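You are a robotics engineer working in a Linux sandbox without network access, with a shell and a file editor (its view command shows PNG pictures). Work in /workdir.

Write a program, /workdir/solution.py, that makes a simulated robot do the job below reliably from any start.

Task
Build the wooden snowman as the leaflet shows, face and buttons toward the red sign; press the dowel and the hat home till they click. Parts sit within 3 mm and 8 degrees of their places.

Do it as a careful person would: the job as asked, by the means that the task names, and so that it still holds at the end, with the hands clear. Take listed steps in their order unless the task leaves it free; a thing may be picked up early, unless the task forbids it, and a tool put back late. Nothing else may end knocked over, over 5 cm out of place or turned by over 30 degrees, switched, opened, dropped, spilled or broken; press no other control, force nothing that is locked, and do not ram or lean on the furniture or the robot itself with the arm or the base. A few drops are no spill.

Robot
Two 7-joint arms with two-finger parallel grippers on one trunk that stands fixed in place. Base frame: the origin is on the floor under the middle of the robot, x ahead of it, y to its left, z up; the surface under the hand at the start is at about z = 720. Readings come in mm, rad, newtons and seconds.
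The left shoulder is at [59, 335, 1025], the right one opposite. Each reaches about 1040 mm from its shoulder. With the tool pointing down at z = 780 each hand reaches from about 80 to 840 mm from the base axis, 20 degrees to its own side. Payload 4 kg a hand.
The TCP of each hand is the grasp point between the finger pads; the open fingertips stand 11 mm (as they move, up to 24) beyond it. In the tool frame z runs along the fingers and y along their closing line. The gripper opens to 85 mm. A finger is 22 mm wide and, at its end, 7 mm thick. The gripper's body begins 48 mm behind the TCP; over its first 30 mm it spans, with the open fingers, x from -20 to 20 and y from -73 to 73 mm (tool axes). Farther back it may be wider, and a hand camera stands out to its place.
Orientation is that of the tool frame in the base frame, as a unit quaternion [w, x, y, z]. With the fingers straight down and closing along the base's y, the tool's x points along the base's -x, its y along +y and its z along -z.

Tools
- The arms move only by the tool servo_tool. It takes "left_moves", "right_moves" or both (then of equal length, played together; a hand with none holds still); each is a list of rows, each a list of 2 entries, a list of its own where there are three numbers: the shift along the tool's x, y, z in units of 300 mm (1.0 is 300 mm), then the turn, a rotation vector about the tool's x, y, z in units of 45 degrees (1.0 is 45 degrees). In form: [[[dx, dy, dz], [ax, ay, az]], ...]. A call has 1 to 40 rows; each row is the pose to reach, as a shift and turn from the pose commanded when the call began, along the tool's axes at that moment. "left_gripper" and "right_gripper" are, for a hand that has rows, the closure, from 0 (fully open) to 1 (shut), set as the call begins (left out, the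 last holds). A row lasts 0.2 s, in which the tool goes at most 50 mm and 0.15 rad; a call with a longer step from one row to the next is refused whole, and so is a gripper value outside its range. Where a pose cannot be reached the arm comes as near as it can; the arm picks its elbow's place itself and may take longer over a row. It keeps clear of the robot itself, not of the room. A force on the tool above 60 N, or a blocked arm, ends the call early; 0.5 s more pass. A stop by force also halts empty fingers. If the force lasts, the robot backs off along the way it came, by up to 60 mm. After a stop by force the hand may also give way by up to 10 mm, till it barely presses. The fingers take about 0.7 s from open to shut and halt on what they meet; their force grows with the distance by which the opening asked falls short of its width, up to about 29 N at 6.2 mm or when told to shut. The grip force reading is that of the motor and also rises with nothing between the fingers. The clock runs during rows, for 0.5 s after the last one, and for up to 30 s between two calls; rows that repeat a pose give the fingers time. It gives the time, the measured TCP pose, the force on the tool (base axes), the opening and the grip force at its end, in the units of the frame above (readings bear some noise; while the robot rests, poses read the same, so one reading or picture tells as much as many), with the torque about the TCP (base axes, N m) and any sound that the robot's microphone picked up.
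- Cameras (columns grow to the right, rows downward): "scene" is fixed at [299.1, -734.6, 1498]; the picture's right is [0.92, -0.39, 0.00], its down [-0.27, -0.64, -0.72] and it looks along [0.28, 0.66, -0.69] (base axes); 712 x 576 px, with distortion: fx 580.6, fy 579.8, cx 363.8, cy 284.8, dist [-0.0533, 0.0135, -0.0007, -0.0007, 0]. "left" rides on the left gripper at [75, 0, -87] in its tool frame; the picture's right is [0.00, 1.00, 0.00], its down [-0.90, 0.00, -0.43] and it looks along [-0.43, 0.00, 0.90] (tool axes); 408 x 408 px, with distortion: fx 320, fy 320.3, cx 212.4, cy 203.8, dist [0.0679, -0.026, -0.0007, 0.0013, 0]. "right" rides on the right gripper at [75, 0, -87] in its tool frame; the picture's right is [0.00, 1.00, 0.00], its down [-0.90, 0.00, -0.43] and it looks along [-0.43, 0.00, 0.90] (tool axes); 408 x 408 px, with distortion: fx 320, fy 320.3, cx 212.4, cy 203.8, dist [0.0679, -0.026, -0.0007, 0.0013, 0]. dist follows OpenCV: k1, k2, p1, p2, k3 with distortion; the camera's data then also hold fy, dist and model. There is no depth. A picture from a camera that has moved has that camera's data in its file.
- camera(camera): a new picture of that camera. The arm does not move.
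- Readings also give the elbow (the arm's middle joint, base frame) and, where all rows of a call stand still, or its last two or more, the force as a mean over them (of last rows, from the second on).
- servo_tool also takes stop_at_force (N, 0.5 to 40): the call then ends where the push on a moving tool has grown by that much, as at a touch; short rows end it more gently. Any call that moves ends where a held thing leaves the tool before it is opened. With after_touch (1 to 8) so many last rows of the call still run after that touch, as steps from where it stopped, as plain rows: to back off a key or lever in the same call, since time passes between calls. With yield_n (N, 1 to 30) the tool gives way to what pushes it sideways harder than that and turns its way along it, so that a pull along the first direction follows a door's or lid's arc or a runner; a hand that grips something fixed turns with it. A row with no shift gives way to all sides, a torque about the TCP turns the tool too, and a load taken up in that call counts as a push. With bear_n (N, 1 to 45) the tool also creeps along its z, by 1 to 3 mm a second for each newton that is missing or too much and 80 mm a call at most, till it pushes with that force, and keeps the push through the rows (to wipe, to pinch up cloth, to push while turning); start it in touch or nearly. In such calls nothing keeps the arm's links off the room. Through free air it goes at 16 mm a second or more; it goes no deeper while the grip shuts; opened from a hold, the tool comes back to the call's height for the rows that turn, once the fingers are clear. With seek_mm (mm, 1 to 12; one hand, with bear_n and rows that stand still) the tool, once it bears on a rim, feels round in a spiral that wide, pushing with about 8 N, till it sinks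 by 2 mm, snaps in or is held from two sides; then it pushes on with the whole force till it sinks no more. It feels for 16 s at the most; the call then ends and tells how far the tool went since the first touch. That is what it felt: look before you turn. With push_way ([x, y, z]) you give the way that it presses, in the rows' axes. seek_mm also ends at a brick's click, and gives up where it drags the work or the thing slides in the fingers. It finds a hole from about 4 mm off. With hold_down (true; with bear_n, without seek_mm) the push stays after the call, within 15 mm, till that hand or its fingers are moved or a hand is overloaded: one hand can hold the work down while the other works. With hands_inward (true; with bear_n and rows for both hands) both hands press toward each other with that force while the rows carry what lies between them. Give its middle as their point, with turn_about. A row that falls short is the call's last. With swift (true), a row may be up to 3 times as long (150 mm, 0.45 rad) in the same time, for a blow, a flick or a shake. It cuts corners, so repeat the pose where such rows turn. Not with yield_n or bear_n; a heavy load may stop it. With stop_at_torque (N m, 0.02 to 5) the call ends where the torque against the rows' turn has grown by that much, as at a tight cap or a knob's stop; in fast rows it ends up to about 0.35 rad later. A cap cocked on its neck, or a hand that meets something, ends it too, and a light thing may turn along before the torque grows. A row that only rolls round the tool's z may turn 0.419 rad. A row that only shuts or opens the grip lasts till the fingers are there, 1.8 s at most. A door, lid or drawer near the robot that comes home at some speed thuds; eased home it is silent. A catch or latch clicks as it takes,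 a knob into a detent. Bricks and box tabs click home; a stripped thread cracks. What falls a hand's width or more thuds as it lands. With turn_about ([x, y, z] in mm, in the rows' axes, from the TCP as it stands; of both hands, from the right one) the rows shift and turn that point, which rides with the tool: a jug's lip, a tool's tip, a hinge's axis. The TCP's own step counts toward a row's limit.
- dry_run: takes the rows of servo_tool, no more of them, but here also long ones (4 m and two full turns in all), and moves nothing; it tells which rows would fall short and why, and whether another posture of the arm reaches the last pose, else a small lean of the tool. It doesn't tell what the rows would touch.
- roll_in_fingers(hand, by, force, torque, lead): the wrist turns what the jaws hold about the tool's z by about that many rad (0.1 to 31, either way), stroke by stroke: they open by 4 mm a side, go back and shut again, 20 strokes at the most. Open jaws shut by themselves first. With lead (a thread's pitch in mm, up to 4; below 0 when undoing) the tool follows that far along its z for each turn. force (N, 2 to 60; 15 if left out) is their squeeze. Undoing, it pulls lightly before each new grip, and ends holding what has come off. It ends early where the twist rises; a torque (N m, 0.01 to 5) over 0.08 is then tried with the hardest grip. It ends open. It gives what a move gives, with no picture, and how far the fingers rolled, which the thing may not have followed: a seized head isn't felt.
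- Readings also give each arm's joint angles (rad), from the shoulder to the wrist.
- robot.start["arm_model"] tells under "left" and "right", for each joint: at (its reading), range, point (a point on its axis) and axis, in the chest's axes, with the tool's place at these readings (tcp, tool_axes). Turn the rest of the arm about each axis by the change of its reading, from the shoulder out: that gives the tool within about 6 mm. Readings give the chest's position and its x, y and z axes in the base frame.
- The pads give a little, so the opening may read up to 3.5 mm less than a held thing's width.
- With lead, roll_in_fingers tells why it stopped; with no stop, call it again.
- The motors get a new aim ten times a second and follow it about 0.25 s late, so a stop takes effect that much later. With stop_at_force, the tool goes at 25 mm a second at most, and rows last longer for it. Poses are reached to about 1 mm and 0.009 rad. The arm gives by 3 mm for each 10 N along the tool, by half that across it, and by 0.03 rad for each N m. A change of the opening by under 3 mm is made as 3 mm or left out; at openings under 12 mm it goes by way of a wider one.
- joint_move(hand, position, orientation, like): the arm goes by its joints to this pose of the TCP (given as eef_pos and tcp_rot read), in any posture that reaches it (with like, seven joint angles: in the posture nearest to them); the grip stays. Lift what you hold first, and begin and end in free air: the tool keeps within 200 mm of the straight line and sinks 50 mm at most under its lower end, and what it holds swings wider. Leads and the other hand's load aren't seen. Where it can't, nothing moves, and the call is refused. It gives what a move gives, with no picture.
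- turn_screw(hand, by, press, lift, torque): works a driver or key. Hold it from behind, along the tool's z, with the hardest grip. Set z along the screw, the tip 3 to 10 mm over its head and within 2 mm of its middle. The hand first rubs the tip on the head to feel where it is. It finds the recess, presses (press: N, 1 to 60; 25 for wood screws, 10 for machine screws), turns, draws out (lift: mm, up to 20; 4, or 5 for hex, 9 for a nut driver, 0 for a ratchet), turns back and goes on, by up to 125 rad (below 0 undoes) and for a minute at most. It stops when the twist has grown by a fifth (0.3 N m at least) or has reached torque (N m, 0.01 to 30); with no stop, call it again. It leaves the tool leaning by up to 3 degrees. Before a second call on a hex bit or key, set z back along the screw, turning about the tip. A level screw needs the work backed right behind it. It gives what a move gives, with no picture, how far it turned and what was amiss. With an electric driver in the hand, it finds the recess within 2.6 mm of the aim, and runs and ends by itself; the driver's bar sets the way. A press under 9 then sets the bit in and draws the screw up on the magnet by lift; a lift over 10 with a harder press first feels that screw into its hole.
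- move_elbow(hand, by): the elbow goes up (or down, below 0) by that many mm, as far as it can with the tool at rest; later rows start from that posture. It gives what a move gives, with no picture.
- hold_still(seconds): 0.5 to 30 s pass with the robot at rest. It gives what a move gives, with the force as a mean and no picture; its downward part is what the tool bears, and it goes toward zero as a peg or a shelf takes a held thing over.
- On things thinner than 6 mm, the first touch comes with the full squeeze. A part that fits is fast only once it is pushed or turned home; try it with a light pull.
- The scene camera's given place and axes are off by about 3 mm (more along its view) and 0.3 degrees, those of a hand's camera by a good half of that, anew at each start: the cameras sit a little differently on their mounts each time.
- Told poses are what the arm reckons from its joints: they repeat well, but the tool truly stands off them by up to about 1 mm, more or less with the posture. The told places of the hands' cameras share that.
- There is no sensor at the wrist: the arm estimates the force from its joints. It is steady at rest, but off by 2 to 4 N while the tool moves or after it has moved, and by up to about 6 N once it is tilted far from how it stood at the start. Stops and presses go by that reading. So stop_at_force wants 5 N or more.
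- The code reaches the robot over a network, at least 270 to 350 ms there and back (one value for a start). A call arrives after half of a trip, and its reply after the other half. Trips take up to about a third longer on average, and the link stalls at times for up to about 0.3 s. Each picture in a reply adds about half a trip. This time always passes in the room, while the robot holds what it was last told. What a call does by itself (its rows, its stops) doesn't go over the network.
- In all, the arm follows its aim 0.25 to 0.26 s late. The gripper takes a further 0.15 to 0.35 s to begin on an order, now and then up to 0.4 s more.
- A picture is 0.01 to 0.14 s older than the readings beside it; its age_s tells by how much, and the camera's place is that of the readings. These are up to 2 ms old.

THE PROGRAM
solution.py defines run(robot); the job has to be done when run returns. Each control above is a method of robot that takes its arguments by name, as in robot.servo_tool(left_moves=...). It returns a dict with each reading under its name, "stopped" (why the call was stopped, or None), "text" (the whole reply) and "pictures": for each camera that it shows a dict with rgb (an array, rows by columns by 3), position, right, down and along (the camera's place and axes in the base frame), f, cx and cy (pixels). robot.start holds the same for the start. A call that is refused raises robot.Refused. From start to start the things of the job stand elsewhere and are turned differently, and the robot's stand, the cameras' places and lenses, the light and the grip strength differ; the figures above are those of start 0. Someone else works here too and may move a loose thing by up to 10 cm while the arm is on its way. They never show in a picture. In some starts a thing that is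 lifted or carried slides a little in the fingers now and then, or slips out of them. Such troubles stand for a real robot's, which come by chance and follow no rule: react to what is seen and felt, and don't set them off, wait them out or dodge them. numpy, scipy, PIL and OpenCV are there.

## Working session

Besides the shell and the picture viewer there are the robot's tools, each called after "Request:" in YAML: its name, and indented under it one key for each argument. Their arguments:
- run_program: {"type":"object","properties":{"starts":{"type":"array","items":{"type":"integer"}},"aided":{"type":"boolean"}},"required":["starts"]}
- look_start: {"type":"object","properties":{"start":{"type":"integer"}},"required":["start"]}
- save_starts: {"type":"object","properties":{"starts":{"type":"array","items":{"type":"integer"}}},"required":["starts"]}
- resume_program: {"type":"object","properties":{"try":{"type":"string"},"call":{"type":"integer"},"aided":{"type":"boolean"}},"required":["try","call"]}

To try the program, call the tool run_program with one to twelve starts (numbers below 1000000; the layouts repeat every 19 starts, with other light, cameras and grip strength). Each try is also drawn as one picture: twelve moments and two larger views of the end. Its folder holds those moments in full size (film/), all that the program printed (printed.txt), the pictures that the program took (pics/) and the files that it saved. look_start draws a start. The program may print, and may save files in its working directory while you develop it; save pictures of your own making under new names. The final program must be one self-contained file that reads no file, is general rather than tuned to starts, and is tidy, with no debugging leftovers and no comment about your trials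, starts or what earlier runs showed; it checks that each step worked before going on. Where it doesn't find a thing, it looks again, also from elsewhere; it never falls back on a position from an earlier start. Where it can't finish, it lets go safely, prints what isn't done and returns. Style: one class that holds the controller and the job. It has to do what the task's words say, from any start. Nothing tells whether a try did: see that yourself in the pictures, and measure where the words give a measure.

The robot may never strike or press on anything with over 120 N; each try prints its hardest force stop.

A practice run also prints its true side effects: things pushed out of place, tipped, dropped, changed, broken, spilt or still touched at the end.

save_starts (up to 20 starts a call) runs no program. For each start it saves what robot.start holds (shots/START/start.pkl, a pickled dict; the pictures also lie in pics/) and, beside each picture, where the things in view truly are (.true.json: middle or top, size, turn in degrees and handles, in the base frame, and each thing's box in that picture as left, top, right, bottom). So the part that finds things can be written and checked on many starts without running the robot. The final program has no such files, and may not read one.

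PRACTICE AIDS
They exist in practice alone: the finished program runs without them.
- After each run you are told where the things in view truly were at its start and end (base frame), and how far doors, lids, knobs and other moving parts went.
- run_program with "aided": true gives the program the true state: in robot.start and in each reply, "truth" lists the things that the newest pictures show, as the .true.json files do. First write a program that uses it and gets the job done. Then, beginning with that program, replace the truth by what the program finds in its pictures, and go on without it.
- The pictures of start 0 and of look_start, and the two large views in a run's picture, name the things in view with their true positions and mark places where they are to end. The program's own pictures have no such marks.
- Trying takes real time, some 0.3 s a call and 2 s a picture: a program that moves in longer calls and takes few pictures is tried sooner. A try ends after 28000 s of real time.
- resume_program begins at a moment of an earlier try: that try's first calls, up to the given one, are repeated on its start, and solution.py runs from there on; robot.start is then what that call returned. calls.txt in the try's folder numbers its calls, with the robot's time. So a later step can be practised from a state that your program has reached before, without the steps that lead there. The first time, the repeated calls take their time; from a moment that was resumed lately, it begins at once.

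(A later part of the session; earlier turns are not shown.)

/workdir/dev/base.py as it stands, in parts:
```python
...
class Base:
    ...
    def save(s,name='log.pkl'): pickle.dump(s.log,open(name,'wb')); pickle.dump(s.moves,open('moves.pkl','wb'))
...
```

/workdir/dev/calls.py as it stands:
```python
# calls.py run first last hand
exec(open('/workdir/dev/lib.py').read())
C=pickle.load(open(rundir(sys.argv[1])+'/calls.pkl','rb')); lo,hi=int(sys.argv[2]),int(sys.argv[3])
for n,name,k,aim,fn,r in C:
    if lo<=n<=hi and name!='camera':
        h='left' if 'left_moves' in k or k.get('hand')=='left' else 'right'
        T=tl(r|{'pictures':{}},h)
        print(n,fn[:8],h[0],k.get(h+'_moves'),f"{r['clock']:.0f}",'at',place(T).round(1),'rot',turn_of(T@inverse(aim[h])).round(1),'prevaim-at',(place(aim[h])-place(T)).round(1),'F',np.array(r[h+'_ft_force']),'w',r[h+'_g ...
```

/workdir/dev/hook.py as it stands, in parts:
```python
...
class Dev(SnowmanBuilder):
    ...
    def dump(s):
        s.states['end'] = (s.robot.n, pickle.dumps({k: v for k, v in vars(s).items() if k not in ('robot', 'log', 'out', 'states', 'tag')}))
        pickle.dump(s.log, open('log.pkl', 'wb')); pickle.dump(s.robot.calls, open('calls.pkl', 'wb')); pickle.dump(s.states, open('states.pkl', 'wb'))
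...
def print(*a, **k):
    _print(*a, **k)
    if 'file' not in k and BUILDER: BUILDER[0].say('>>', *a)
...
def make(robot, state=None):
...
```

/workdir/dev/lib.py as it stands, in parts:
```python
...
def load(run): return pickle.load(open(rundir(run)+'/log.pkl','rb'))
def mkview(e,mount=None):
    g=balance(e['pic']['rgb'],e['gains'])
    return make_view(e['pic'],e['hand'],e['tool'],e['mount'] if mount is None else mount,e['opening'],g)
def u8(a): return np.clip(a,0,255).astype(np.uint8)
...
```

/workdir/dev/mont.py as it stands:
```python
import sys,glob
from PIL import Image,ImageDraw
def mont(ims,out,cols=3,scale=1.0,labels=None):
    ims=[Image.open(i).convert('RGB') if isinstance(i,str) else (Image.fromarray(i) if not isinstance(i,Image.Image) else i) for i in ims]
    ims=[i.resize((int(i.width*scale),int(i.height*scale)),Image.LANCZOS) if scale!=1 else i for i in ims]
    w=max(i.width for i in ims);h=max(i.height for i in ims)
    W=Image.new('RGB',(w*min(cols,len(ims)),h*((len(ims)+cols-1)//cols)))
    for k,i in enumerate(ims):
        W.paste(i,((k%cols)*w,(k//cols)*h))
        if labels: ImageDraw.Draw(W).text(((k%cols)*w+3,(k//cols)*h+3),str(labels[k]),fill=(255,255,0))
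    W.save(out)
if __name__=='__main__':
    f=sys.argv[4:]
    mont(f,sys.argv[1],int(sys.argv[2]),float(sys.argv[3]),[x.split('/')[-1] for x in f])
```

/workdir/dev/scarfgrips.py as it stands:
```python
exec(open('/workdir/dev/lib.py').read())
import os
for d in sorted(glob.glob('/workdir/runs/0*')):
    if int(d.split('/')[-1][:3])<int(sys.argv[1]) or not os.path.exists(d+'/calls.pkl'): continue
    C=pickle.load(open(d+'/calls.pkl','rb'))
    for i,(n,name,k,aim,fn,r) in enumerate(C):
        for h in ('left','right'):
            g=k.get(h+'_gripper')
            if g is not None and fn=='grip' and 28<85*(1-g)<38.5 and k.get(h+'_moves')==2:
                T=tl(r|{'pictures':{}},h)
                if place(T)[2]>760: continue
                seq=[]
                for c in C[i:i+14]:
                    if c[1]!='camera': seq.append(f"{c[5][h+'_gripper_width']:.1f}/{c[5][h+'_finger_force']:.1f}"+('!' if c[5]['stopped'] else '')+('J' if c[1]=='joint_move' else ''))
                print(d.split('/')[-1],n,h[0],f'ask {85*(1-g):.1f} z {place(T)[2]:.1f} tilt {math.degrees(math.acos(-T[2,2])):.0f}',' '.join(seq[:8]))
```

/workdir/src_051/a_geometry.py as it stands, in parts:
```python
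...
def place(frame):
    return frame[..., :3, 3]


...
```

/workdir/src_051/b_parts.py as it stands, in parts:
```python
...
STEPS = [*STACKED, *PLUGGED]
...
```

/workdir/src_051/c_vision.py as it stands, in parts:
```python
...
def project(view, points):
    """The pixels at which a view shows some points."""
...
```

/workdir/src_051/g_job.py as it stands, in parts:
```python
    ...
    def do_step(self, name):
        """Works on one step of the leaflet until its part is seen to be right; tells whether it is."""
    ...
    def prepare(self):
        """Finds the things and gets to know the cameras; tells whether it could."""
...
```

```bash
cd /workdir; cat > dev/x9.py <<'E'
def run(robot):
    b = make(robot)
    try:
        b.prepare()
        for name in STEPS[:4]:
            b.do_step(name)
    finally:
        b.dump()
E
grep -n "^STEPS" -A3 src/b_parts.py; dev/build.sh dev/x9.py; cat src/f_look.py
```

```text
103:STEPS = [*STACKED, *PLUGGED]
104-HOSTS = {**dict.fromkeys(STACKED, 'dowel'), 'dowel': 'stand', **{name: entry[0] for name, entry in PLUGGED.items()}}
105-PRESSED, FACING, TWIGS = ('dowel', 'crown'), ('buttoned ball', 'scarf', 'head'), ('left twig', 'right twig')
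106-SOCKET_DEPTH = 13.0
2050 solution.py

    # ------------------------------------------------------------ finding the things

    def look(self, target, eyes, distance=160, hands=HANDS, ignore=()):
        """A picture of a point from the best of some (direction, cost) that has a free line of sight."""
        choices = []
        for way, cost in eyes:
            gap = self.gaps(target + np.outer(np.linspace(30, distance, 14), way), ignore).min()
            eye = along(target + way * distance, -way)
            choices += [(eye @ turn(Z * roll) @ turn(X * -8) @ inverse(MOUNT), cost + 15 * max(0, 12 - gap))
                        for roll in range(0, 360, 30) if gap > 0]
        return self.picture(self.nearest_to(target, choices, FULL_OPENING, hands=hands))

    def unhidden(self, view, frame, ignore):
        """A view without the things that stand between its camera and a pose, and without the brim behind the crown."""
        eye = place(view.camera)
        solids = [solid for name, other in self.where.items() if name not in (*ignore, 'stand', 'dowel')
                  and norm(place(other) - eye) < norm(place(frame) - eye) for solid in solids_of(PARTS[name], other)]
        if 'crown' in ignore and 'brim' in self.built:
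            solids += solids_of(PARTS['brim'], self.where['brim'])
        if 'dowel' in self.built and 'dowel' not in ignore:
            above = (inverse(self.where['dowel']) @ frame)[2, 3] + 10
            solids += solids_of(cut(PARTS['dowel'], min(above, 70), 80), self.where['dowel'])
        return covered(view, solids, 3)

    def overview(self, round_number):
        """Pictures of the whole table from above, from other places in each round."""
        x, tilt = ((590, 25.5), (500, 25.5), (640, 45))[round_number % 3]
        views = []
        for hand, y in (('left', 330), ('right', -110), ('right', -370), ('left', 90)):
            goal = viewpoint(np.array([x, y, BOARD]), 450, tool((0, 0, 0), 0, tilt, 180))
            if self.go(hand, goal, None if self.held[hand] else FULL_OPENING):
                views.append(self.picture(hand))
        return views

    def survey(self, wanted):
        """Finds the loose things anew, and looks from elsewhere as long as one of the wanted ones is missing."""
        for round_number in range(3):
            views = self.overview(round_number)
            if self.leaflet is None:
                self.leaflet, self.board = leaflet_in(views), board_in(views)
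            solids = [solid for name in self.built for solid in solids_of(PARTS[name], self.where[name])]
            if self.leaflet is not None:
                solids.append(box(self.leaflet @ pose(Z * 100), 1, 215, 100))
            self.identify([covered(view, solids, 2) for view in views])
            if all(name in self.where for name in wanted):
                return
        raise RuntimeError('cannot see the ' + ' or the '.join(name for name in wanted if name not in self.where))

    def identify(self, views):
        """Gives each loose part the likeliest place that the views show and that no likelier part takes."""
        loose = [name for name in STEPS if name not in self.built]
        if 'stand' not in self.where:
            loose.append('stand')
        for name in loose:
            self.where.pop(name, None)
        for rank, least in ((0, 0.55), (1, 0.5), (0, 0.35), (1, 0.35)):
            found = [(score + 0.15 * (name in TWIGS and self.within_board(place(frame)) > 0), name, frame)
                     for name in loose if name not in self.where for model, frames in restings(name)[rank:rank + 1]
                     for score, frame in sightings(model, frames, views)]
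            for score, name, frame in sorted(found, key=lambda entry: -entry[0]):
                taken = any(norm((place(frame) - place(self.where[other]))[:2]) < 18
                            for other in loose if other in self.where)
                if score > least and name not in self.where and not taken:
                    self.where[name] = frame
        if all(name in loose and name in self.where for name in TWIGS):
            self.where.update(zip(TWIGS, sorted((self.where[name] for name in TWIGS), key=lambda frame: -frame[1, 3])))
        for name in RESTS:
            if name in self.where and name + ' rest' not in self.rests:
                self.note_rest(name)

    def within_board(self, point):
        """How far inside the board's edge a point lies."""
        return 100 if self.board is None else cv2.pointPolygonTest(self.board, (point[0], point[1]), True)

    def note_rest(self, name):
        """Notes what a part rests on as a thing to keep clear of."""
        (radius, half, height), frame = RESTS[name], self.where[name]
        self.rests[name + ' rest'] = shape('blue', radius, half, []), moved(frame, Z * (BOARD + height - frame[2, 3]))

    def stand_in(self, view):
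        """The stand's pose in a view, turned as its sign tells; None if it isn't about where it was."""
        stand = self.where['stand']
        view = self.unhidden(view, stand, ('sign',))
        yaws = range(-20, 21, 10) if 'sign' in self.where else range(0, 360, 10)
        sign, share = recognised(PARTS['sign'], [stand @ turn(Z * yaw) @ SIGN_AT for yaw in yaws], [view],
                                 [2, 2, 0.5, 0, 0, 5], 12)
        stand = along(place(stand), Z, (place(sign) - place(stand)) @ sign[:3, 0] * sign[:3, 0])
        stand, rim_share = recognised(PARTS['stand'], [stand], [covered(view, solids_of(PARTS['sign'], sign), 6)],
                                      [3, 3, 4, 0, 0, 0])
        return stand if share > 0.5 and rim_share > 0.7 else None

    def set_stand(self, stand):
        """Notes the stand's pose, and with it that of everything on it."""
        stand = pose((*place(stand)[:2], BOARD + PARTS['stand'].half), stand[:3, :3])
        change = stand @ inverse(self.where['stand'])
        for name, frame in self.where.items():
            if name in self.built or name in STEPS and self.is_mounted(name, frame):
                self.where[name] = change @ frame
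        self.where['stand'], self.where['sign'] = stand, stand @ SIGN_AT

    def find_stand(self):
        """Measures where the stand is now and where its sign faces."""
        for attempt in range(3):
            eyes = [(heading(180 + aside + 100 * attempt, rise), abs(aside) / 3 + abs(rise - 55))
                    for aside in range(-60, 61, 30) for rise in (40, 55, 70)]
            stand = self.stand_in(self.look(place(self.where['stand']), eyes, 230, ignore=('stand', 'sign', *STEPS)))
            if stand is not None:
                return self.set_stand(stand)
            found = sightings(PARTS['stand'], restings('stand')[0][1], self.overview(attempt))
            if found:
                self.set_stand(pose(place(found[0][1]), self.where['stand'][:3, :3]))
                del self.where['sign']
        raise RuntimeError('cannot see the stand with its sign')

    def calibrate(self, hand):
        """Measures how a camera sits on its hand, from pictures of the stand with the hand rolled four ways."""
        top = place(self.where['stand']) + Z * PARTS['stand'].half
        azimuth = bearing(top - self.arms[hand].points[1])
        views, stands = [], []
        for roll, distance in ((180, 240), (180, 150), (-70 * SIDE[hand], 150), (0, 150)):
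            choices = [(viewpoint(top, distance + more, tool(top, azimuth, 25, roll + aside)), more + abs(aside))
                       for more in (0, 40) for aside in (0, -30, 30)]
            if self.go_to_best(hand, choices):
                view = self.picture(hand)
                stand = self.stand_in(view)
                if stand is not None:
                    views.append(covered(view, solids_of(PARTS['sign'], stand @ SIGN_AT), 6))
                    stands.append(stand)
                    self.set_stand(stand)
        if len(views) < 3 or np.ptp(place(np.array(stands)), axis=0)[:2].max() > 12:
            raise RuntimeError(f'the {hand} camera did not get a steady sight of the stand')
        self.mount[hand], middle = fitted_mount(views, stands)
        self.set_stand(pose(middle, self.where['stand'][:3, :3]))
        self.calibrated.add(hand)

    def model(self, name, frame):
        """The model of as much of a part as shows at this pose."""
        part = PARTS[name]
        if name == 'dowel' and frame[2, 2] > 0.9:
            return STANDING_DOWEL
        if name in PLUGGED and self.is_mounted(name, frame):
            return cut(part, SOCKET_DEPTH - part.half, 99)
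        return cut(part, 2 - part.half, part.half - 2) if part.colour == 'white' and name in self.built else part

    def under_head(self, name):
        return name == 'scarf' and 'head' in self.built

    def on_rest(self, name, frame):
        part, height = PARTS[name], frame[2, 3]
        return bool(part.raised) and abs(height - BOARD - part.raised) < 3 and height - underside(part, frame) < 11

    def inspect(self, name):
        """Measures a part's pose from two or more sides; tells whether it was there."""
        part, frame = PARTS[name], self.where[name]
        mounted = self.is_mounted(name, frame)
        guesses = [pose(place(frame), way[:3, :3]) for _, ways in restings(name) for way in ways
                   if name != 'dowel' or abs(way[2, 2] - frame[2, 2]) < 0.5]
        if mounted:
            guesses = [frame @ turn(Z * yaw) for yaw in range(0, 360, 5 if name == 'scarf' else 360)]
        rise = 45 if part.colour == 'white' or name in ('dowel', 'crown') else 60
        if mounted:
            rise = 50 if name == 'scarf' else 25
        front = bearing(frame[:3, 0]) + TAILS * (name == 'scarf') if mounted and name in FACING else None
        views, sides, ignore = [], [], [name, name + ' rest'] + ['head'] * self.under_head(name)
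        while True:
            eyes = [(heading(azimuth, up), abs(up - rise) + (0 if front is None else abs(wrapped(azimuth - front)) / 2))
                    for azimuth in range(0, 360, 30) for up in (rise - 15, rise, rise + 15)
                    if all(45 < abs(wrapped(azimuth - side)) < (135 if len(sides) == 1 else 181) for side in sides)]
            view = self.look(place(frame), eyes, 140 + part.half, ignore=ignore)
            views.append(self.unhidden(view, frame, (name,)))
            sides.append(bearing(place(view.camera) - place(frame)))
            tilt = 0 if part.colour == 'white' else 6
            frame, share = recognised(self.model(name, frame), guesses, views, [3, 3, 4, tilt, tilt, 8],
                                      70 if name in TWIGS and not mounted else 30)
            lead = math.inf
            if name in TWIGS and share > 0.3:
                frame = forked(frame, views, [0] if mounted else [0, 180])
                frame, share = fit(self.model(name, frame), frame, views, [2, 2, 2, 3, 3, 3], reaches=(6, 4, 2.5, 1.5))
                share *= mounted or agreement(part, frame, views) > 0.5
            elif part.colour == 'white' and share > 0.3:
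                ways = ALL_WAYS[:1 if name in self.built else 2 if mounted else None]
                frame, lead = likeliest_turn(part, pose(place(frame), self.where[name][:3, :3]), views, ways)
                frame, share = fit(self.model(name, frame), frame, views, [1, 1, 1, 2, 2, 4], reaches=(4, 2.5, 1.5))
                front = None if part.round else bearing(frame[:3, 0])
            share -= 0.5 * max(0, 0.3 - agreement(self.model(name, frame), frame, views))
            self.trace(name, frame, share, lead, views)
            if share < (0.3 if len(views) == 1 else part.sure):
                return False
            if len(views) > 1 and lead > 1.0 or len(views) > 3:
                break
        self.where[name] = self.settled(name, banded(frame, views) if name == 'crown' and not mounted else frame)
        self.where.update({plug: self.seat(plug) for plug in PLUGGED if plug in self.built and HOSTS[plug] == name})
        if self.on_rest(name, self.where[name]):
            self.note_rest(name)
        return True

    def settled(self, name, frame):
        """A measured pose, made level and set on its support where it nearly is."""
        part, frame = PARTS[name], righted(name, frame)
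        if self.is_mounted(name, frame) and name not in ('large ball', 'buttoned ball', 'scarf', 'head', 'brim'):
            return frame
        way = frame[:3, 2]
        if name == 'dowel' and way[2] > 0.9:
            return moved(frame, way * (BOARD - underside(part, frame)))
        level = Z * np.sign(way[2]) if abs(way[2]) > 0.7 else unit(way * [1, 1, 0])
        if norm(swing(way, level)) < 5:
            frame = turned(frame, swing(way, level))
        if name in PLUGGED and abs(bearing(frame[2])) < 15:
            frame = along(place(frame), frame[:3, 2], Z)
        gaps = [height - underside(part, frame) for height in (TABLE, BOARD)]
        gaps += [BOARD + part.raised - frame[2, 3]] if part.raised else []
        gaps += [self.seat(name)[2, 3] - frame[2, 3]] if name in STACKED else []
        gap = min(gaps, key=abs)
        return moved(frame, Z * gap) if abs(gap) < 2.5 else frame

    def locate(self, name):
        """Measures where a part is: where it was, or else on the snowman, or else anywhere on the table."""
        if name in self.where and self.inspect(name):
            return
        self.find_stand()
        self.where[name] = self.seat(name)
        if self.inspect(name):
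            return
        if name not in self.built:
            self.survey([name])
            if self.inspect(name):
                return
        raise RuntimeError(f'cannot make out how the {name} lies')
```

Request:
run_program:
  starts: [202,203,205,206,208]
  aided: true

```text
start 202: the program ran to its end; ended at 424 s after 215 calls; force stops 0; side effects: none; picture: runs/052_start202/film.png
truly, at the start (base frame, mm): large ball middle [620.0, 38.0, 749.0], turned 47.0 degrees; buttoned ball middle [472.0, -452.0, 745.0], turned 18.0 degrees; felt scarf middle [455.0, 219.0, 730.0], turned 145.0 degrees; snowman head middle [509.0, 18.0, 742.0], turned 30.0 degrees; hat brim middle [655.0, -335.0, 737.0], turned -90.0 degrees; carrot nose middle [535.0, 155.0, 742.0], turned 180.0 degrees; twig arm middle [515.0, 247.0, 742.0], turned 90.0 degrees; twig arm middle [525.0, -447.0, 742.0], turned -90.0 degrees; long dowel middle [665.0, -235.0, 804.0], turned -180.0 degrees; hat crown middle [628.0, -447.0, 739.0], turned 52.0 degrees; log stand middle [595.0, -115.0, 743.0], turned -90.0 degrees; snowman project board middle [575.0, -115.0, 738.0], turned -90.0 degrees; snowman leaflet middle [864.0, -157.0, 853.0], turned -89.0 degrees
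truly, at the end (base frame, mm): large ball middle [595.0, -115.0, 769.0], turned -12.0 degrees; buttoned ball middle [595.0, -115.0, 811.0], turned -90.0 degrees; felt scarf middle [600.0, -112.0, 834.0], turned -90.0 degrees; snowman head middle [509.0, 18.0, 742.0], turned 30.0 degrees; hat brim middle [655.0, -335.0, 737.0], turned -90.0 degrees; carrot nose middle [535.0, 155.0, 742.0], turned -180.0 degrees; twig arm middle [515.0, 247.0, 742.0], turned 90.0 degrees; long dowel middle [595.0, -115.0, 810.0], turned 1.0 degrees; log stand middle [595.0, -115.0, 743.0], turned -90.0 degrees; snowman project board middle [575.0, -115.0, 738.0], turned -90.0 degrees; snowman leaflet middle [864.0, -157.0, 853.0], turned -89.0 degrees

start 203: the program ran to its end; ended at 540 s after 265 calls; force stops 0; side effects: none; picture: runs/052_start203/film.png
truly, at the start (base frame, mm): large ball middle [687.0, 76.0, 749.0], turned -77.0 degrees; buttoned ball middle [536.0, 1.0, 745.0], turned 81.0 degrees; felt scarf middle [603.0, 317.0, 730.0], turned -165.0 degrees; snowman head middle [605.0, -3.0, 742.0], turned 79.0 degrees; hat brim middle [705.0, -335.0, 737.0], turned -90.0 degrees; carrot nose middle [585.0, 155.0, 742.0], turned 180.0 degrees; twig arm middle [565.0, 247.0, 742.0], turned 90.0 degrees; twig arm middle [575.0, -447.0, 742.0], turned -90.0 degrees; long dowel middle [715.0, -235.0, 804.0], turned -180.0 degrees; hat crown middle [615.0, -447.0, 739.0], turned 174.0 degrees; log stand middle [645.0, -115.0, 743.0], turned -90.0 degrees; snowman project board middle [625.0, -115.0, 738.0], turned -90.0 degrees
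truly, at the end (base frame, mm): large ball middle [645.0, -114.0, 769.0], turned -17.0 degrees; buttoned ball middle [645.0, -114.0, 811.0], turned -90.0 degrees; felt scarf middle [647.0, -111.0, 834.0], turned 163.0 degrees; snowman head middle [605.0, -3.0, 742.0], turned 79.0 degrees; carrot nose middle [585.0, 155.0, 742.0], turned -180.0 degrees; twig arm middle [565.0, 247.0, 742.0], turned 90.0 degrees; long dowel middle [644.0, -114.0, 810.0], turned 60.0 degrees; log stand middle [645.0, -115.0, 743.0], turned -90.0 degrees; snowman project board middle [625.0, -115.0, 738.0], turned -90.0 degrees; snowman leaflet middle [906.0, -96.0, 853.0], turned -93.0 degrees
scarf: cannot see how the scarf sits in the fingers

start 205: the program ran to its end; ended at 425 s after 213 calls; force stops 0; side effects: none; picture: runs/052_start205/film.png
truly, at the start (base frame, mm): large ball middle [647.0, 185.0, 749.0], turned -19.0 degrees; buttoned ball middle [566.0, -180.0, 745.0], turned -157.0 degrees; felt scarf middle [420.0, 322.0, 728.0], turned -43.0 degrees; snowman head middle [365.0, 238.0, 736.0], turned 7.0 degrees; hat brim middle [655.0, -235.0, 737.0], turned -90.0 degrees; carrot nose middle [535.0, 255.0, 742.0], turned 180.0 degrees; twig arm middle [515.0, 347.0, 742.0], turned 90.0 degrees; twig arm middle [525.0, -347.0, 742.0], turned -90.0 degrees; long dowel middle [665.0, -135.0, 804.0], turned 180.0 degrees; hat crown middle [664.0, -398.0, 739.0], turned -166.0 degrees; log stand middle [595.0, -15.0, 743.0], turned -90.0 degrees; snowman project board middle [575.0, -15.0, 738.0], turned -90.0 degrees
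truly, at the end (base frame, mm): large ball middle [594.0, -14.0, 769.0], turned 72.0 degrees; buttoned ball middle [594.0, -14.0, 811.0], turned -90.0 degrees; felt scarf middle [599.0, -12.0, 834.0], turned -91.0 degrees; snowman head middle [365.0, 238.0, 736.0], turned 7.0 degrees; hat brim middle [655.0, -235.0, 737.0], turned -90.0 degrees; carrot nose middle [535.0, 255.0, 742.0], turned 180.0 degrees; twig arm middle [515.0, 347.0, 742.0], turned 90.0 degrees; twig arm middle [525.0, -347.0, 742.0], turned -90.0 degrees; long dowel middle [594.0, -15.0, 810.0], turned -1.0 degrees; log stand middle [594.0, -15.0, 743.0], turned -90.0 degrees; snowman project board middle [575.0, -15.0, 738.0], turned -90.0 degrees; snowman leaflet middle [862.0, -54.0, 853.0], turned -84.0 degrees

start 206: the program ran to its end; ended at 536 s after 253 calls; force stops 0; side effects: none; picture: runs/052_start206/film.png
truly, at the start (base frame, mm): large ball middle [697.0, 123.0, 749.0], turned -78.0 degrees; buttoned ball middle [440.0, -86.0, 745.0], turned -94.0 degrees; felt scarf middle [422.0, 219.0, 729.0], turned 101.0 degrees; snowman head middle [496.0, 18.0, 742.0], turned -92.0 degrees; hat brim middle [655.0, -335.0, 737.0], turned -90.0 degrees; carrot nose middle [535.0, 155.0, 742.0], turned 180.0 degrees; twig arm middle [515.0, 247.0, 742.0], turned 90.0 degrees; twig arm middle [525.0, -447.0, 742.0], turned -90.0 degrees; long dowel middle [665.0, -235.0, 804.0], turned -180.0 degrees; hat crown middle [590.0, -388.0, 739.0], turned -54.0 degrees; log stand middle [595.0, -115.0, 743.0], turned -90.0 degrees; snowman project board middle [575.0, -115.0, 738.0], turned -90.0 degrees
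truly, at the end (base frame, mm): large ball middle [594.0, -115.0, 769.0], turned -22.0 degrees; buttoned ball middle [594.0, -115.0, 811.0], turned -90.0 degrees; felt scarf middle [599.0, -113.0, 834.0], turned -89.0 degrees; snowman head middle [496.0, 18.0, 742.0], turned -93.0 degrees; hat brim middle [655.0, -335.0, 737.0], turned -90.0 degrees; carrot nose middle [535.0, 155.0, 742.0], turned -180.0 degrees; twig arm middle [515.0, 247.0, 742.0], turned 90.0 degrees; twig arm middle [525.0, -447.0, 742.0], turned -90.0 degrees; long dowel middle [594.0, -115.0, 810.0], turned 125.0 degrees; hat crown middle [590.0, -388.0, 739.0], turned -54.0 degrees; log stand middle [594.0, -114.0, 743.0], turned -90.0 degrees; snowman project board middle [575.0, -115.0, 738.0], turned -90.0 degrees; snowman leaflet middle [848.0, -115.0, 853.0], turned -91.0 degrees
dowel: the dowel slipped out of the fingers

start 208: the program ran to its end; ended at 434 s after 215 calls; force stops 0; side effects: none; picture: runs/052_start208/film.png
truly, at the start (base frame, mm): large ball middle [752.0, 124.0, 749.0], turned 6.0 degrees; buttoned ball middle [533.0, -310.0, 745.0], turned 66.0 degrees; felt scarf middle [527.0, 147.0, 730.0], turned 65.0 degrees; snowman head middle [609.0, -264.0, 742.0], turned 109.0 degrees; hat brim middle [705.0, -335.0, 737.0], turned -90.0 degrees; carrot nose middle [585.0, 155.0, 742.0], turned 180.0 degrees; twig arm middle [565.0, 247.0, 742.0], turned 90.0 degrees; twig arm middle [575.0, -447.0, 742.0], turned -90.0 degrees; long dowel middle [715.0, -235.0, 804.0], turned 180.0 degrees; hat crown middle [677.0, -496.0, 739.0], turned -30.0 degrees; log stand middle [645.0, -115.0, 743.0], turned -90.0 degrees; snowman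 project board middle [625.0, -115.0, 738.0], turned -90.0 degrees
truly, at the end (base frame, mm): large ball middle [645.0, -115.0, 769.0], turned 66.0 degrees; buttoned ball middle [646.0, -115.0, 811.0], turned -90.0 degrees; felt scarf middle [650.0, -112.0, 834.0], turned -90.0 degrees; snowman head middle [609.0, -264.0, 742.0], turned 109.0 degrees; hat brim middle [705.0, -335.0, 737.0], turned -90.0 degrees; carrot nose middle [585.0, 155.0, 742.0], turned 180.0 degrees; twig arm middle [565.0, 247.0, 742.0], turned 90.0 degrees; twig arm middle [575.0, -447.0, 742.0], turned -90.0 degrees; long dowel middle [645.0, -114.0, 810.0], turned 30.0 degrees; hat crown middle [677.0, -496.0, 739.0], turned -30.0 degrees; log stand middle [645.0, -115.0, 743.0], turned -90.0 degrees; snowman project board middle [625.0, -115.0, 738.0], turned -90.0 degrees; snowman leaflet middle [912.0, -167.0, 853.0], turned -87.0 degrees
```

```bash
cd /workdir; python dev/scarfgrips.py 52; for s in 202 203 205 206 208; do echo "--- $s"; sed -n '/STEP scarf/,$p' runs/052_start$s/trace.txt | cut -c1-190 | head -40; done
```

```text
052_start202 190 r ask 35.5 z 749.4 tilt 0 36.1/1.1 36.1/0.8 36.1/0.9 36.1/1.7 36.1/0.2 36.1/0.7 36.1/1.4 36.1/1.2
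052_start203 188 l ask 35.5 z 751.9 tilt 15 36.0/0.8 36.0/1.6 35.2/0.0! 35.2/0.1 35.2/0.1 35.2/0.1 35.2/0.1 35.2/0.1
--- 202
[177 359s] === STEP scarf
[180 364s] inspect scarf l 1 [456.5 224.1 729.8] az 55.3 tilt 1.2 share 0.96 lead inf err [ 1.5  5.1 -0.2] yaw 0.3 truetilt 0
[182 368s] inspect scarf l 2 [456.3 224.4 730.7] az 54.4 tilt 0.3 share 0.85 lead inf err [1.3 5.4 0.7] yaw -0.6 truetilt 0
[182 368s] PLAN scarf right cost 28 pick az 62 tilt 0 camaz 59 put az -175 tilt 0 camaz -175 [ 595. -115.  834.] yaw 180 grip [-0.   0.  19.6]
[186 377s] take scarf r 1 [455.6 224.  730. ] az 54.8 tilt 0.0 share 0.96 lead 0.0 err [ 0.6  5.  -0. ] yaw -0.2 truetilt 0
[193 390s] see_load scarf r 1 [607.1 -90.5 922.3] az -179.9 tilt 3.0 share 0.82 lead 0.0 err [-4.9 -1.5  0.3] yaw -0.9 truetilt 1
[193 390s] see_host stand r 1 [ 594.7 -114.7  736. ] az 179.6 tilt 0.0 share 1.00 lead 0.0 err [-0.3  0.3 -0. ] yaw -0.4 truetilt 0
[193 390s] see_host dowel r 1 [ 594.7 -114.4  810. ] az -0.6 tilt 0.1 share 1.00 lead 0.0 err [-0.3  0.6  0. ] yaw 88.4 truetilt 0
[203 402s] see_load scarf r 1 [ 594.7 -114.   885.2] az 179.8 tilt 0.2 share 0.93 lead 0.0 err [-4.3 -2.   0.2] yaw -0.2 truetilt 3
[203 402s]   pushed scarf short -0.8 clicks 1
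[206 408s]   pushed scarf short -57.9 clicks 1
[213 419s] inspect scarf r 1 [ 595.2 -115.4  832.7] az -179.9 tilt 2.5 share 0.88 lead inf err [-4.8 -3.4 -1.3] yaw 0.1 truetilt 0
[215 423s] inspect scarf r 2 [ 595.2 -115.2  833.5] az 179.7 tilt 0.8 share 0.89 lead inf err [-4.8 -3.2 -0.5] yaw -0.3 truetilt 0
[215 423s] === DONE scarf
--- 203
[176 364s] === STEP scarf
[178 367s] inspect scarf l 1 [599.2 320.4 728.8] az 104.5 tilt 0.2 share 0.97 lead inf err [-3.8  3.4 -1.2] yaw -0.5 truetilt 0
[180 370s] inspect scarf l 2 [599.3 320.9 729.8] az 104.9 tilt 0.5 share 0.90 lead inf err [-3.7  3.9 -0.2] yaw -0.1 truetilt 0
[180 370s] PLAN scarf left cost 55 pick az -70 tilt 15 camaz -70 put az 5 tilt 15 camaz 5 [ 644. -114.  834.] yaw 180 grip [-5.  0. 21.]
[184 380s] take scarf l 1 [599.7 320.8 730. ] az 104.7 tilt 0.0 share 0.88 lead 0.0 err [-3.3  3.8 -0. ] yaw -0.3 truetilt 0
[190 388s]    CALL servo_tool stopped in row 19 (left hand): the held thing left the tool; the commanded pose is now the measured one ['heard: thud']
[192 395s] see_load scarf l 1 [631.1 -66.4 905. ] az 179.4 tilt 1.2 share 0.20 lead 0.0 err [-13.9 -80.4 175. ] yaw 100.4 truetilt 180
[192 395s] >> scarf: cannot see how the scarf sits in the fingers
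[194 401s] see_load scarf l 1 [ 540.  -240.5  754.4] az 167.6 tilt 2.6 share 0.15 lead 0.0 err [-105.  -254.5   24.4] yaw 88.6 truetilt 180
[205 422s] inspect scarf r 1 [ 539.5 -240.6  730.3] az 0.0 tilt 0.0 share -0.15 lead inf err [-105.5 -254.6    0.3] yaw -79.0 truetilt 180
[209 431s] inspect scarf r 1 [ 644.6 -114.2  834. ] az 179.8 tilt 0.0 share -0.15 lead inf err [  -0.4 -128.2  104. ] yaw 100.8 truetilt 180
[220 456s] inspect scarf l 1 [641.7   9.5 728.9] az -170.3 tilt 1.8 share 0.91 lead inf err [-3.3 -4.5 -1.1] yaw 110.7 truetilt 180
[222 459s] inspect scarf l 2 [641.6   9.5 728.8] az -170.6 tilt 1.6 share 0.93 lead inf err [-3.4 -4.5 -1.2] yaw 110.4 truetilt 180
[227 473s] inspect head r 1 [605.2  -2.7 741.9] az -0.1 tilt 1.2 share 0.99 lead 0.0 err [ 0.2  0.3 -0.1] yaw 10.9 truetilt 0
[229 480s] inspect head r 2 [605.2  -2.7 741.9] az -10.9 tilt 0.4 share 1.00 lead 0.9 err [ 0.2  0.3 -0.1] yaw 0.1 truetilt 0
[231 483s] inspect head r 3 [605.   -2.6 742.1] az -10.2 tilt 0.7 share 0.80 lead 2.3 err [-0.   0.4  0.1] yaw 0.8 truetilt 0
[231 483s] PLAN scarf right cost 28 pick az 26 tilt 0 camaz 24 put az 15 tilt 0 camaz 15 [ 645. -114.  834.] yaw 180 grip [-0.  -0.  19.6]
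[234 488s] take scarf r 1 [641.2  10.8 730. ] az -170.4 tilt 0.0 share 0.95 lead 0.0 err [-3.8 -3.2 -0. ] yaw 110.6 truetilt 180
[238 493s]    CALL servo_tool stopped in row 2 (right hand): the held thing left the tool; the commanded pose is now the measured one []
[242 500s] see_load scarf r 1 [619.2 -90.5 901.6] az -179.6 tilt 1.4 share 0.81 lead 0.0 err [-4.8 -3.5 -0.4] yaw 110.4 truetilt 180
[242 500s] see_host stand r 1 [ 644.4 -113.9  736. ] az 179.8 tilt 0.0 share 0.98 lead 0.0 err [-0.6  1.1  0. ] yaw -0.2 truetilt 0
[242 500s] see_host dowel r 1 [ 646.3 -112.4  810. ] az 0.3 tilt 0.5 share 0.92 lead 0.0 err [1.3 1.6 0. ] yaw 30.3 truetilt 1
[253 514s] see_load scarf r 1 [ 646.1 -112.6  886.1] az 179.7 tilt 3.7 share 0.79 lead 0.0 err [-3.9 -3.6  1.1] yaw 109.7 truetilt 171
[253 514s]   pushed scarf short 0.1 clicks 1
[256 520s]   pushed scarf short -57.5 clicks 1
[263 535s] inspect scarf r 1 [ 643.4 -115.3  832.1] az -177.9 tilt 2.2 share 0.92 lead inf err [-3.6 -4.3 -1.9] yaw 109.1 truetilt 180
[265 539s] inspect scarf r 2 [ 643.5 -114.1  834.4] az -177.2 tilt 0.5 share 0.86 lead inf err [-3.5 -3.1  0.4] yaw 109.8 truetilt 180
[265 539s] === DONE scarf
--- 205
[171 346s] === STEP scarf
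[174 351s] inspect scarf l 1 [417.6 317.3 726.6] az -131.2 tilt 14.5 share 0.96 lead inf err [-2.4 -4.7 -1.4] yaw 2.8 truetilt 14
[176 354s] inspect scarf l 2 [418.1 317.2 727.3] az -131.0 tilt 14.7 share 0.95 lead inf err [-1.9 -4.8 -0.7] yaw 3.0 truetilt 14
[176 354s] PLAN scarf right cost 67 pick az 10 tilt 18 camaz 55 put az 5 tilt 5 camaz 5 [593. -15. 834.] yaw -180 grip [-5.  -0.  20.1]
[180 367s] take scarf r 1 [417.6 317.4 728. ] az -131.0 tilt 14.7 share 0.91 lead 0.0 err [-2.4 -4.6  0. ] yaw 3.0 truetilt 14
[187 379s] see_load scarf r 1 [569.1  20.8 902.6] az 178.7 tilt 1.3 share 0.79 lead 0.0 err [-4.9 -2.2  0.6] yaw -0.3 truetilt 2
[187 379s] see_host stand r 1 [594.6 -14.4 736. ] az -179.6 tilt 0.0 share 0.98 lead 0.0 err [0.6 0.6 0. ] yaw 0.4 truetilt 0
[187 379s] see_host dowel r 1 [594.6 -13.1 810. ] az 0.6 tilt 0.2 share 0.91 lead 0.0 err [0.6 0.9 0. ] yaw 91.6 truetilt 1
[197 392s] see_load scarf r 1 [593.9 -14.  885.7] az 179.6 tilt 0.7 share 0.82 lead 0.0 err [-5.1 -2.  -0.3] yaw -0.4 truetilt 2
[197 392s]   pushed scarf short -0.3 clicks 1
[203 402s]   pushed scarf short -57.5 clicks 1
[211 421s] inspect scarf r 1 [594.5 -15.7 832.2] az 178.0 tilt 1.9 share 0.94 lead inf err [-4.5 -3.7 -1.8] yaw -1.0 truetilt 0
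[213 425s] inspect scarf r 2 [594.4 -14.9 833.3] az 178.0 tilt 1.1 share 0.90 lead inf err [-4.6 -2.9 -0.7] yaw -1.0 truetilt 0
[213 425s] === DONE scarf
--- 206
[211 451s] === STEP scarf
[215 462s] inspect scarf l 1 [426.4 221.9 727.4] az 11.6 tilt 17.6 share 0.97 lead inf err [ 4.4  2.9 -1.6] yaw 0.6 truetilt 17
[217 466s] inspect scarf l 2 [426.9 221.9 728.6] az 11.6 tilt 18.3 share 0.93 lead inf err [ 4.9  2.9 -0.4] yaw 0.6 truetilt 17
[217 466s] PLAN scarf right cost 46 pick az 1 tilt 23 camaz 17 put az -175 tilt 5 camaz -175 [ 595. -115.  834.] yaw -180 grip [-5.   0.  20.1]
[221 478s] take scarf r 1 [425.7 221.8 730.2] az 11.6 tilt 18.3 share 0.92 lead 0.0 err [3.7 2.8 1.2] yaw 0.6 truetilt 17
[229 495s] see_load scarf r 1 [ 617.2 -150.5  902.5] az -179.8 tilt 1.8 share 0.84 lead 0.0 err [-4.8 -2.5  0.5] yaw -0.8 truetilt 1
[229 495s] see_host stand r 1 [ 594.1 -114.8  736. ] az -179.9 tilt 0.0 share 1.00 lead 0.0 err [ 0.1 -0.8 -0. ] yaw 0.1 truetilt 0
[229 495s] see_host dowel r 1 [ 594.5 -115.1  810. ] az 0.1 tilt 0.7 share 1.00 lead 0.0 err [ 0.5 -1.1  0. ] yaw -34.9 truetilt 180
[239 508s] see_load scarf r 1 [ 594.1 -114.9  885.7] az -179.6 tilt 1.5 share 0.86 lead 0.0 err [-4.9 -2.9  0.7] yaw -0.6 truetilt 2
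[239 508s]   pushed scarf short -0.3 clicks 1
[244 516s]   pushed scarf short -57.3 clicks 1
[251 531s] inspect scarf r 1 [ 594.  -116.   832.3] az -179.9 tilt 2.3 share 0.89 lead inf err [-5.  -3.  -1.7] yaw -0.9 truetilt 0
[253 535s] inspect scarf r 2 [ 594.  -115.2  834.1] az -179.1 tilt 0.7 share 0.91 lead inf err [-5.  -2.2  0.1] yaw -0.1 truetilt 0
[253 535s] === DONE scarf
--- 208
[171 346s] === STEP scarf
[174 352s] inspect scarf l 1 [531.6 147.5 728.9] az -23.9 tilt 1.0 share 1.00 lead inf err [ 4.6  0.5 -1.1] yaw 1.1 truetilt 0
[176 354s] inspect scarf l 2 [532.3 147.9 730. ] az -24.7 tilt 1.0 share 0.95 lead inf err [5.3 0.9 0. ] yaw 0.3 truetilt 0
[178 357s] inspect nose l 1 [585.6 155.1 742.2] az 9.0 tilt 89.4 share 1.00 lead inf err [0.6 0.1 0.2] yaw 0.5 truetilt 0
[180 360s] inspect nose l 2 [585.8 154.9 742.8] az -1.5 tilt 89.4 share 0.98 lead inf err [ 0.8 -0.1  0.8] yaw 0.3 truetilt 0
[180 360s] PLAN scarf right cost 29 pick az -1 tilt 0 camaz -150 put az 55 tilt 0 camaz 55 [ 645. -114.  834.] yaw -180 grip [-0.   0.  19.6]
[186 380s] take scarf r 1 [532.2 148.3 730. ] az -24.8 tilt 0.0 share 0.91 lead 0.0 err [ 5.2  1.3 -0. ] yaw 0.2 truetilt 0
[193 397s] see_load scarf r 1 [ 655.3 -138.1  921.3] az -179.6 tilt 2.2 share 0.77 lead 0.0 err [-5.7 -3.1 -0.7] yaw 0.4 truetilt 0
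[193 397s] see_host stand r 1 [ 645.  -114.5  736. ] az -179.8 tilt 0.0 share 0.97 lead 0.0 err [0.  0.5 0. ] yaw 0.2 truetilt 0
[193 397s] see_host dowel r 1 [ 646.2 -116.8  810. ] az 0.4 tilt 0.4 share 1.00 lead 0.0 err [ 1.2 -0.8  0. ] yaw 60.4 truetilt 1
[203 408s] see_load scarf r 1 [ 645.7 -116.3  886.2] az -179.6 tilt 0.6 share 0.88 lead 0.0 err [-5.3 -2.3  0.2] yaw 0.4 truetilt 4
[203 408s]   pushed scarf short 0.2 clicks 1
[206 414s]   pushed scarf short -57.8 clicks 1
[213 429s] inspect scarf r 1 [ 645.1 -113.8  833.6] az -178.5 tilt 3.7 share 0.79 lead inf err [-4.9 -1.8 -0.4] yaw 1.5 truetilt 1
[215 433s] inspect scarf r 2 [ 645.1 -113.9  834.3] az -179.7 tilt 1.0 share 0.89 lead inf err [-4.9 -1.9  0.3] yaw 0.3 truetilt 1
[215 433s] === DONE scarfTraceback (most recent call last):
  File "/workdir/dev/scarfgrips.py", line 15, in <module>
    print(d.split('/')[-1],n,h[0],f'ask {85*(1-g):.1f} z {place(T)[2]:.1f} tilt {math.degrees(math.acos(-T[2,2])):.0f}',' '.join(seq[:8]))
                                                                                              ~~~~~~~~~^^^^^^^^^
ValueError: math domain error
```

```bash
cd /workdir; sed -i 's/math.acos(-T\[2,2\])/math.acos(min(1,-T[2,2]))/' dev/scarfgrips.py; python dev/scarfgrips.py 52; for r in 047_start55 046_start48 047_start57 041_start29 041_start36 039_start22 041_start33; do echo "--- $r"; sed -n '/STEP scarf/,/DONE scarf/p' runs/$r/trace.txt | head -24| grep -E "PLAN|see_load|pushed|>>|CALL" | cut -c1-170; done; python dev/calls.py 52:203 184 192; grep -n "def fingertip" -A6 src/*.py
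```

```text
052_start202 190 r ask 35.5 z 749.4 tilt 0 36.1/1.1 36.1/0.8 36.1/0.9 36.1/1.7 36.1/0.2 36.1/0.7 36.1/1.4 36.1/1.2
052_start203 188 l ask 35.5 z 751.9 tilt 15 36.0/0.8 36.0/1.6 35.2/0.0! 35.2/0.1 35.2/0.1 35.2/0.1 35.2/0.1 35.2/0.1
052_start203 238 r ask 35.5 z 749.9 tilt 0 35.5/1.4! 35.5/1.3 35.5/1.0 35.5/1.1 35.5/1.1 35.5/1.3 35.5/1.2 35.5/1.6
052_start203 239 r ask 35.5 z 749.9 tilt 0 35.5/1.3 35.5/1.0 35.5/1.1 35.5/1.1 35.5/1.3 35.5/1.2 35.5/1.6 35.5/1.2
052_start205 184 r ask 35.5 z 748.6 tilt 18 36.0/1.4 36.0/1.5 36.0/1.7 36.0/1.1 36.0/2.0 36.0/1.8 36.0/1.0 36.0/2.0
052_start206 225 r ask 35.5 z 750.8 tilt 23 36.0/1.8 36.0/1.8 36.0/1.5 36.0/1.9 36.0/1.7 36.0/2.1 36.0/1.8 36.0/1.7
052_start208 190 r ask 35.5 z 749.6 tilt 0 36.4/1.3 36.0/1.6 36.0/1.1 36.0/1.0 36.0/1.2 36.0/1.3 36.0/1.3 36.0/1.2
--- 047_start55
[184 374s] PLAN scarf left cost 29 pick az -2 tilt 0 camaz 71 put az -114 tilt 0 camaz -114 [596. -65. 834.] yaw -179 grip [ 0.  -0.  19.6]
[195 396s] see_load scarf l 1 [571.  -38.7 921.8] az -179.2 tilt 0.9 share 0.78 lead 0.0 err [-5.  -2.7 -0.2] yaw -0.2 truetilt 1
[205 409s] see_load scarf l 1 [595.2 -67.3 885.9] az -179.0 tilt 3.0 share 0.89 lead 0.0 err [-4.8 -2.3 -0.1] yaw 0.0 truetilt 5
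[205 409s]   pushed scarf short -0.1 clicks 1
[206 409s]    CALL servo_tool stopped in row 5 (left hand): the held thing left the tool; the commanded pose is now the measured one []
[210 418s]   pushed scarf short -58.2 clicks 1
[219 440s] PLAN scarf right cost 37 pick az 56 tilt 0 camaz 70 put az 65 tilt 0 camaz 65 [595. -66. 834.] yaw -180 grip [ 0.  -0.  19.6]
--- 046_start48
[182 378s] PLAN scarf left cost 36 pick az -41 tilt 10 camaz -41 put az 5 tilt 10 camaz 5 [645. -65. 834.] yaw 180 grip [-5.  -0.  20.6]
[192 396s]    CALL servo_tool stopped in row 1 (left hand): the held thing left the tool; the commanded pose is now the measured one []
[194 402s] see_load scarf l 1 [632.  -17.4 902.1] az 178.0 tilt 0.6 share 0.74 lead 0.0 err [-5.  -2.4  0.1] yaw 1.0 truetilt 1
[204 415s] see_load scarf l 1 [645.5 -64.5 887.2] az 178.8 tilt 2.5 share 0.77 lead 0.0 err [-4.5 -2.5  2.2] yaw 0.8 truetilt 7
[204 415s]   pushed scarf short 1.2 clicks 1
[207 421s]   pushed scarf short -57.4 clicks 1
--- 047_start57
[180 356s] PLAN scarf left cost 29 pick az 115 tilt 0 camaz 79 put az -115 tilt 0 camaz -115 [595. -66. 834.] yaw -180 grip [ 0.  -0.  19.6]
[192 386s] see_load scarf l 1 [569.8 -41.7 921.8] az -179.3 tilt 1.2 share 0.78 lead 0.0 err [-4.2 -1.7 -0.2] yaw -0.3 truetilt 0
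[202 397s] see_load scarf l 1 [594.2 -64.3 885. ] az -179.4 tilt 0.7 share 0.94 lead 0.0 err [-3.8 -1.3 -1. ] yaw 0.6 truetilt 1
[202 397s]   pushed scarf short -1.0 clicks 1
[205 403s]   pushed scarf short -58.3 clicks 1
--- 041_start29
[187 410s] PLAN scarf left cost 35 pick az -31 tilt 10 camaz -31 put az 9 tilt 10 camaz 9 [641. -67. 834.] yaw 174 grip [-5.   0.  20.6]
[196 428s] see_load scarf l 1 [603.9 -49.3 902.7] az 174.5 tilt 0.4 share 0.84 lead 0.0 err [-5.1 -2.3  0.7] yaw 0.5 truetilt 1
[207 442s] see_load scarf l 1 [647.2 -59.6 887.8] az 172.0 tilt 2.7 share 0.52 lead 0.0 err [-4.8 -1.6  5.8] yaw -15.0 truetilt 51
[207 442s]   pushed scarf short 2.0 clicks 1
[208 442s]    CALL servo_tool stopped in row 9 (left hand): the held thing left the tool; the commanded pose is now the measured one []
[211 449s]   pushed scarf short -55.6 clicks 1
[252 546s] >> scarf: cannot see the scarf
[290 643s] >> scarf: cannot see the scarf
[330 741s] >> scarf: cannot see the scarf
--- 041_start36
[174 371s] PLAN scarf left cost 29 pick az -57 tilt 0 camaz -169 put az 5 tilt 0 camaz 5 [595. -64. 834.] yaw -180 grip [ 0.   0.  19.6]
[185 399s] see_load scarf l 1 [570.4 -53.1 922.5] az -179.9 tilt 0.7 share 0.89 lead 0.0 err [-4.6 -3.1  0.5] yaw 0.1 truetilt 1
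[195 411s] see_load scarf l 1 [595.6 -64.4 886.5] az 178.8 tilt 3.0 share 0.80 lead 0.0 err [-4.4 -2.4  0.5] yaw -0.2 truetilt 7
[195 411s]   pushed scarf short 0.5 clicks 1
[198 417s]   pushed scarf short -56.8 clicks 1
--- 039_start22
[171 359s] PLAN scarf right cost 44 pick az 61 tilt 15 camaz 61 put az 5 tilt 15 camaz 5 [ 646. -115.  834.] yaw -180 grip [-5. -0. 21.]
[181 382s] see_load scarf r 1 [ 621.2 -128.2  922.8] az -180.0 tilt 0.8 share 0.78 lead 0.0 err [-4.8 -3.2 -0.2] yaw 0.0 truetilt 0
[181 382s] >> scarf: the dowel is not where it was
[183 386s] see_load scarf r 1 [ 539.9 -240.1  754.9] az -124.5 tilt 0.8 share 0.82 lead 0.0 err [-0.1 -6.1 -0.1] yaw 0.5 truetilt 0
[196 406s] PLAN scarf right cost 28 pick az 118 tilt 0 camaz 120 put az 65 tilt 0 camaz 65 [ 645. -115.  834.] yaw -180 grip [ 0.  -0.  19.6]
[205 423s] see_load scarf r 1 [ 633.  -140.1  902.2] az -179.7 tilt 0.4 share 0.84 lead 0.0 err [-5.  -3.1  0.2] yaw 0.3 truetilt 0
[213 433s]    CALL servo_tool stopped in row 2 (right hand): the held thing left the tool; the commanded pose is now the measured one []
[216 436s] see_load scarf r 1 [ 646.9 -114.3  886.7] az -179.1 tilt 1.6 share 0.85 lead 0.0 err [-4.1 -3.3  0.7] yaw -0.1 truetilt 3
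[216 436s]   pushed scarf short 0.7 clicks 1
[219 442s]   pushed scarf short -57.5 clicks 1
--- 041_start33
[166 348s] PLAN scarf left cost 37 pick az -8 tilt 10 camaz -8 put az 5 tilt 10 camaz 5 [646. -65. 834.] yaw 180 grip [-5.  -0.  20.6]
[176 372s] see_load scarf l 1 [609.2 -54.  901.2] az 178.8 tilt 0.6 share 0.81 lead 0.0 err [-4.8 -3.   0.2] yaw 0.8 truetilt 1
[185 384s]    CALL servo_tool stopped in row 2 (left hand): the held thing left the tool; the commanded pose is now the measured one []
[187 386s] see_load scarf l 1 [652.2 -60.6 886.9] az 175.1 tilt 26.9 share 0.81 lead 0.0 err [-4.8 -2.6  1.9] yaw -5.9 truetilt 32
[187 386s]   pushed scarf short 1.1 clicks 1
[188 386s]    CALL servo_tool None ['heard: thud']
[190 392s]   pushed scarf short -55.5 clicks 1
[212 449s] PLAN scarf right cost 35 pick az -4 tilt 10 camaz -4 put az 45 tilt 10 camaz 45 [646. -65. 834.] yaw -180 grip [-5.   0.  20.6]
[221 474s] >> scarf: there is no free way to the snowman with the scarf
[221 474s] >> scarf: there is no free way to a free place on the board
[221 474s] >> scarf: there is no free way to a free place on the board
[221 474s] >> scarf: there is no free way to a free place on the board
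185 take l 5 382 at [599.  323.8 760.2] rot [ 0.1  0.2 -0.2] prevaim-at [-4.3  9.8 39.7] F [0.2 1.1 0.8] w 56.5 0.0
186 push l 2 383 at [598.7 321.9 755.3] rot [ 0.1  0.2 -0.2] prevaim-at [-0.2  1.7  5. ] F [-0.3  1.6  0.7] w 56.5 0.1
187 push l 2 385 at [599.5 320.8 751.8] rot [ 0.1  0.2 -0.2] prevaim-at [-1.   1.3  3.7] F [-1.2  1.4 -0.2] w 56.5 0.1
188 grip l 2 386 at [599.3 320.8 751.9] rot [-0.   0.1 -0.2] prevaim-at [-0.3  0.5 -0.4] F [-1.1  1.4 -0.1] w 36.0 0.8
189 carry l 4 388 at [598.9 321.4 776.8] rot [-0.   0.1 -0.2] prevaim-at [  0.1  -0.1 -25.3] F [-0.2  2.2  0.1] w 36.0 1.6
190 <genexpr l 23 393 at [626.6 -14.5 969.2] rot [ 1.3  0.9 64.4] prevaim-at [ -27.6  335.8 -192.7] F [-1.2  2.1  0.1] w 35.2 0.0
191 <genexpr l 6 395 at [631.1 -66.1 924.2] rot [-0.7 -1.5 10. ] prevaim-at [-4.5 51.6 45. ] F [-0.3  1.8 -0.3] w 35.2 0.1
src/a_geometry.py:217:def fingertip(opening):
src/a_geometry.py-218-    """How far the fingertips stand beyond the TCP."""
src/a_geometry.py-219-    return math.sqrt(57.5 ** 2 - (opening / 2 - 5.7) ** 2) - 32.8
src/a_geometry.py-220-
src/a_geometry.py-221-
src/a_geometry.py-222-def gripper_balls(opening):
src/a_geometry.py-223-    """Balls (x, y, z, radius) in the tool frame that cover the fingers, the gripper, its camera and the wrist."""
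```

```bash
cd /workdir; python - <<'E'
exec(open('/workdir/dev/lib.py').read())
L=load('52:203')
ims=[]
for e in L:
    if e['n'] in (178,180,184,220,222,234,263,265):
        v=mkview(e); f=[x for x in e['fits'] if x[0]=='scarf'][0]
        c=project(v,place(f[1])[None])[0]; z=3.2; size=340
        M=np.array([[z,0,size/2-z*c[0]],[0,z,size/2-z*c[1]]])
        ims.append(cv2.warpAffine(u8(v.image*1.3),M,(size,size),flags=cv2.INTER_CUBIC))
from PIL import Image
Image.fromarray(np.vstack([np.hstack(ims[:4]),np.hstack(ims[4:8])])).save('v/a.png')
print([t for t in L[-1]['truth'] if 'scarf' in t['name']])
E
```

```text
[{'name': 'felt scarf', 'centre': [647.0, -111.0, 834.0], 'size': [45.0, 49.0, 8.0], 'yaw': 163.0, 'tilt': 180, 'foot_top_z': [830.0, 838.0]}]
```

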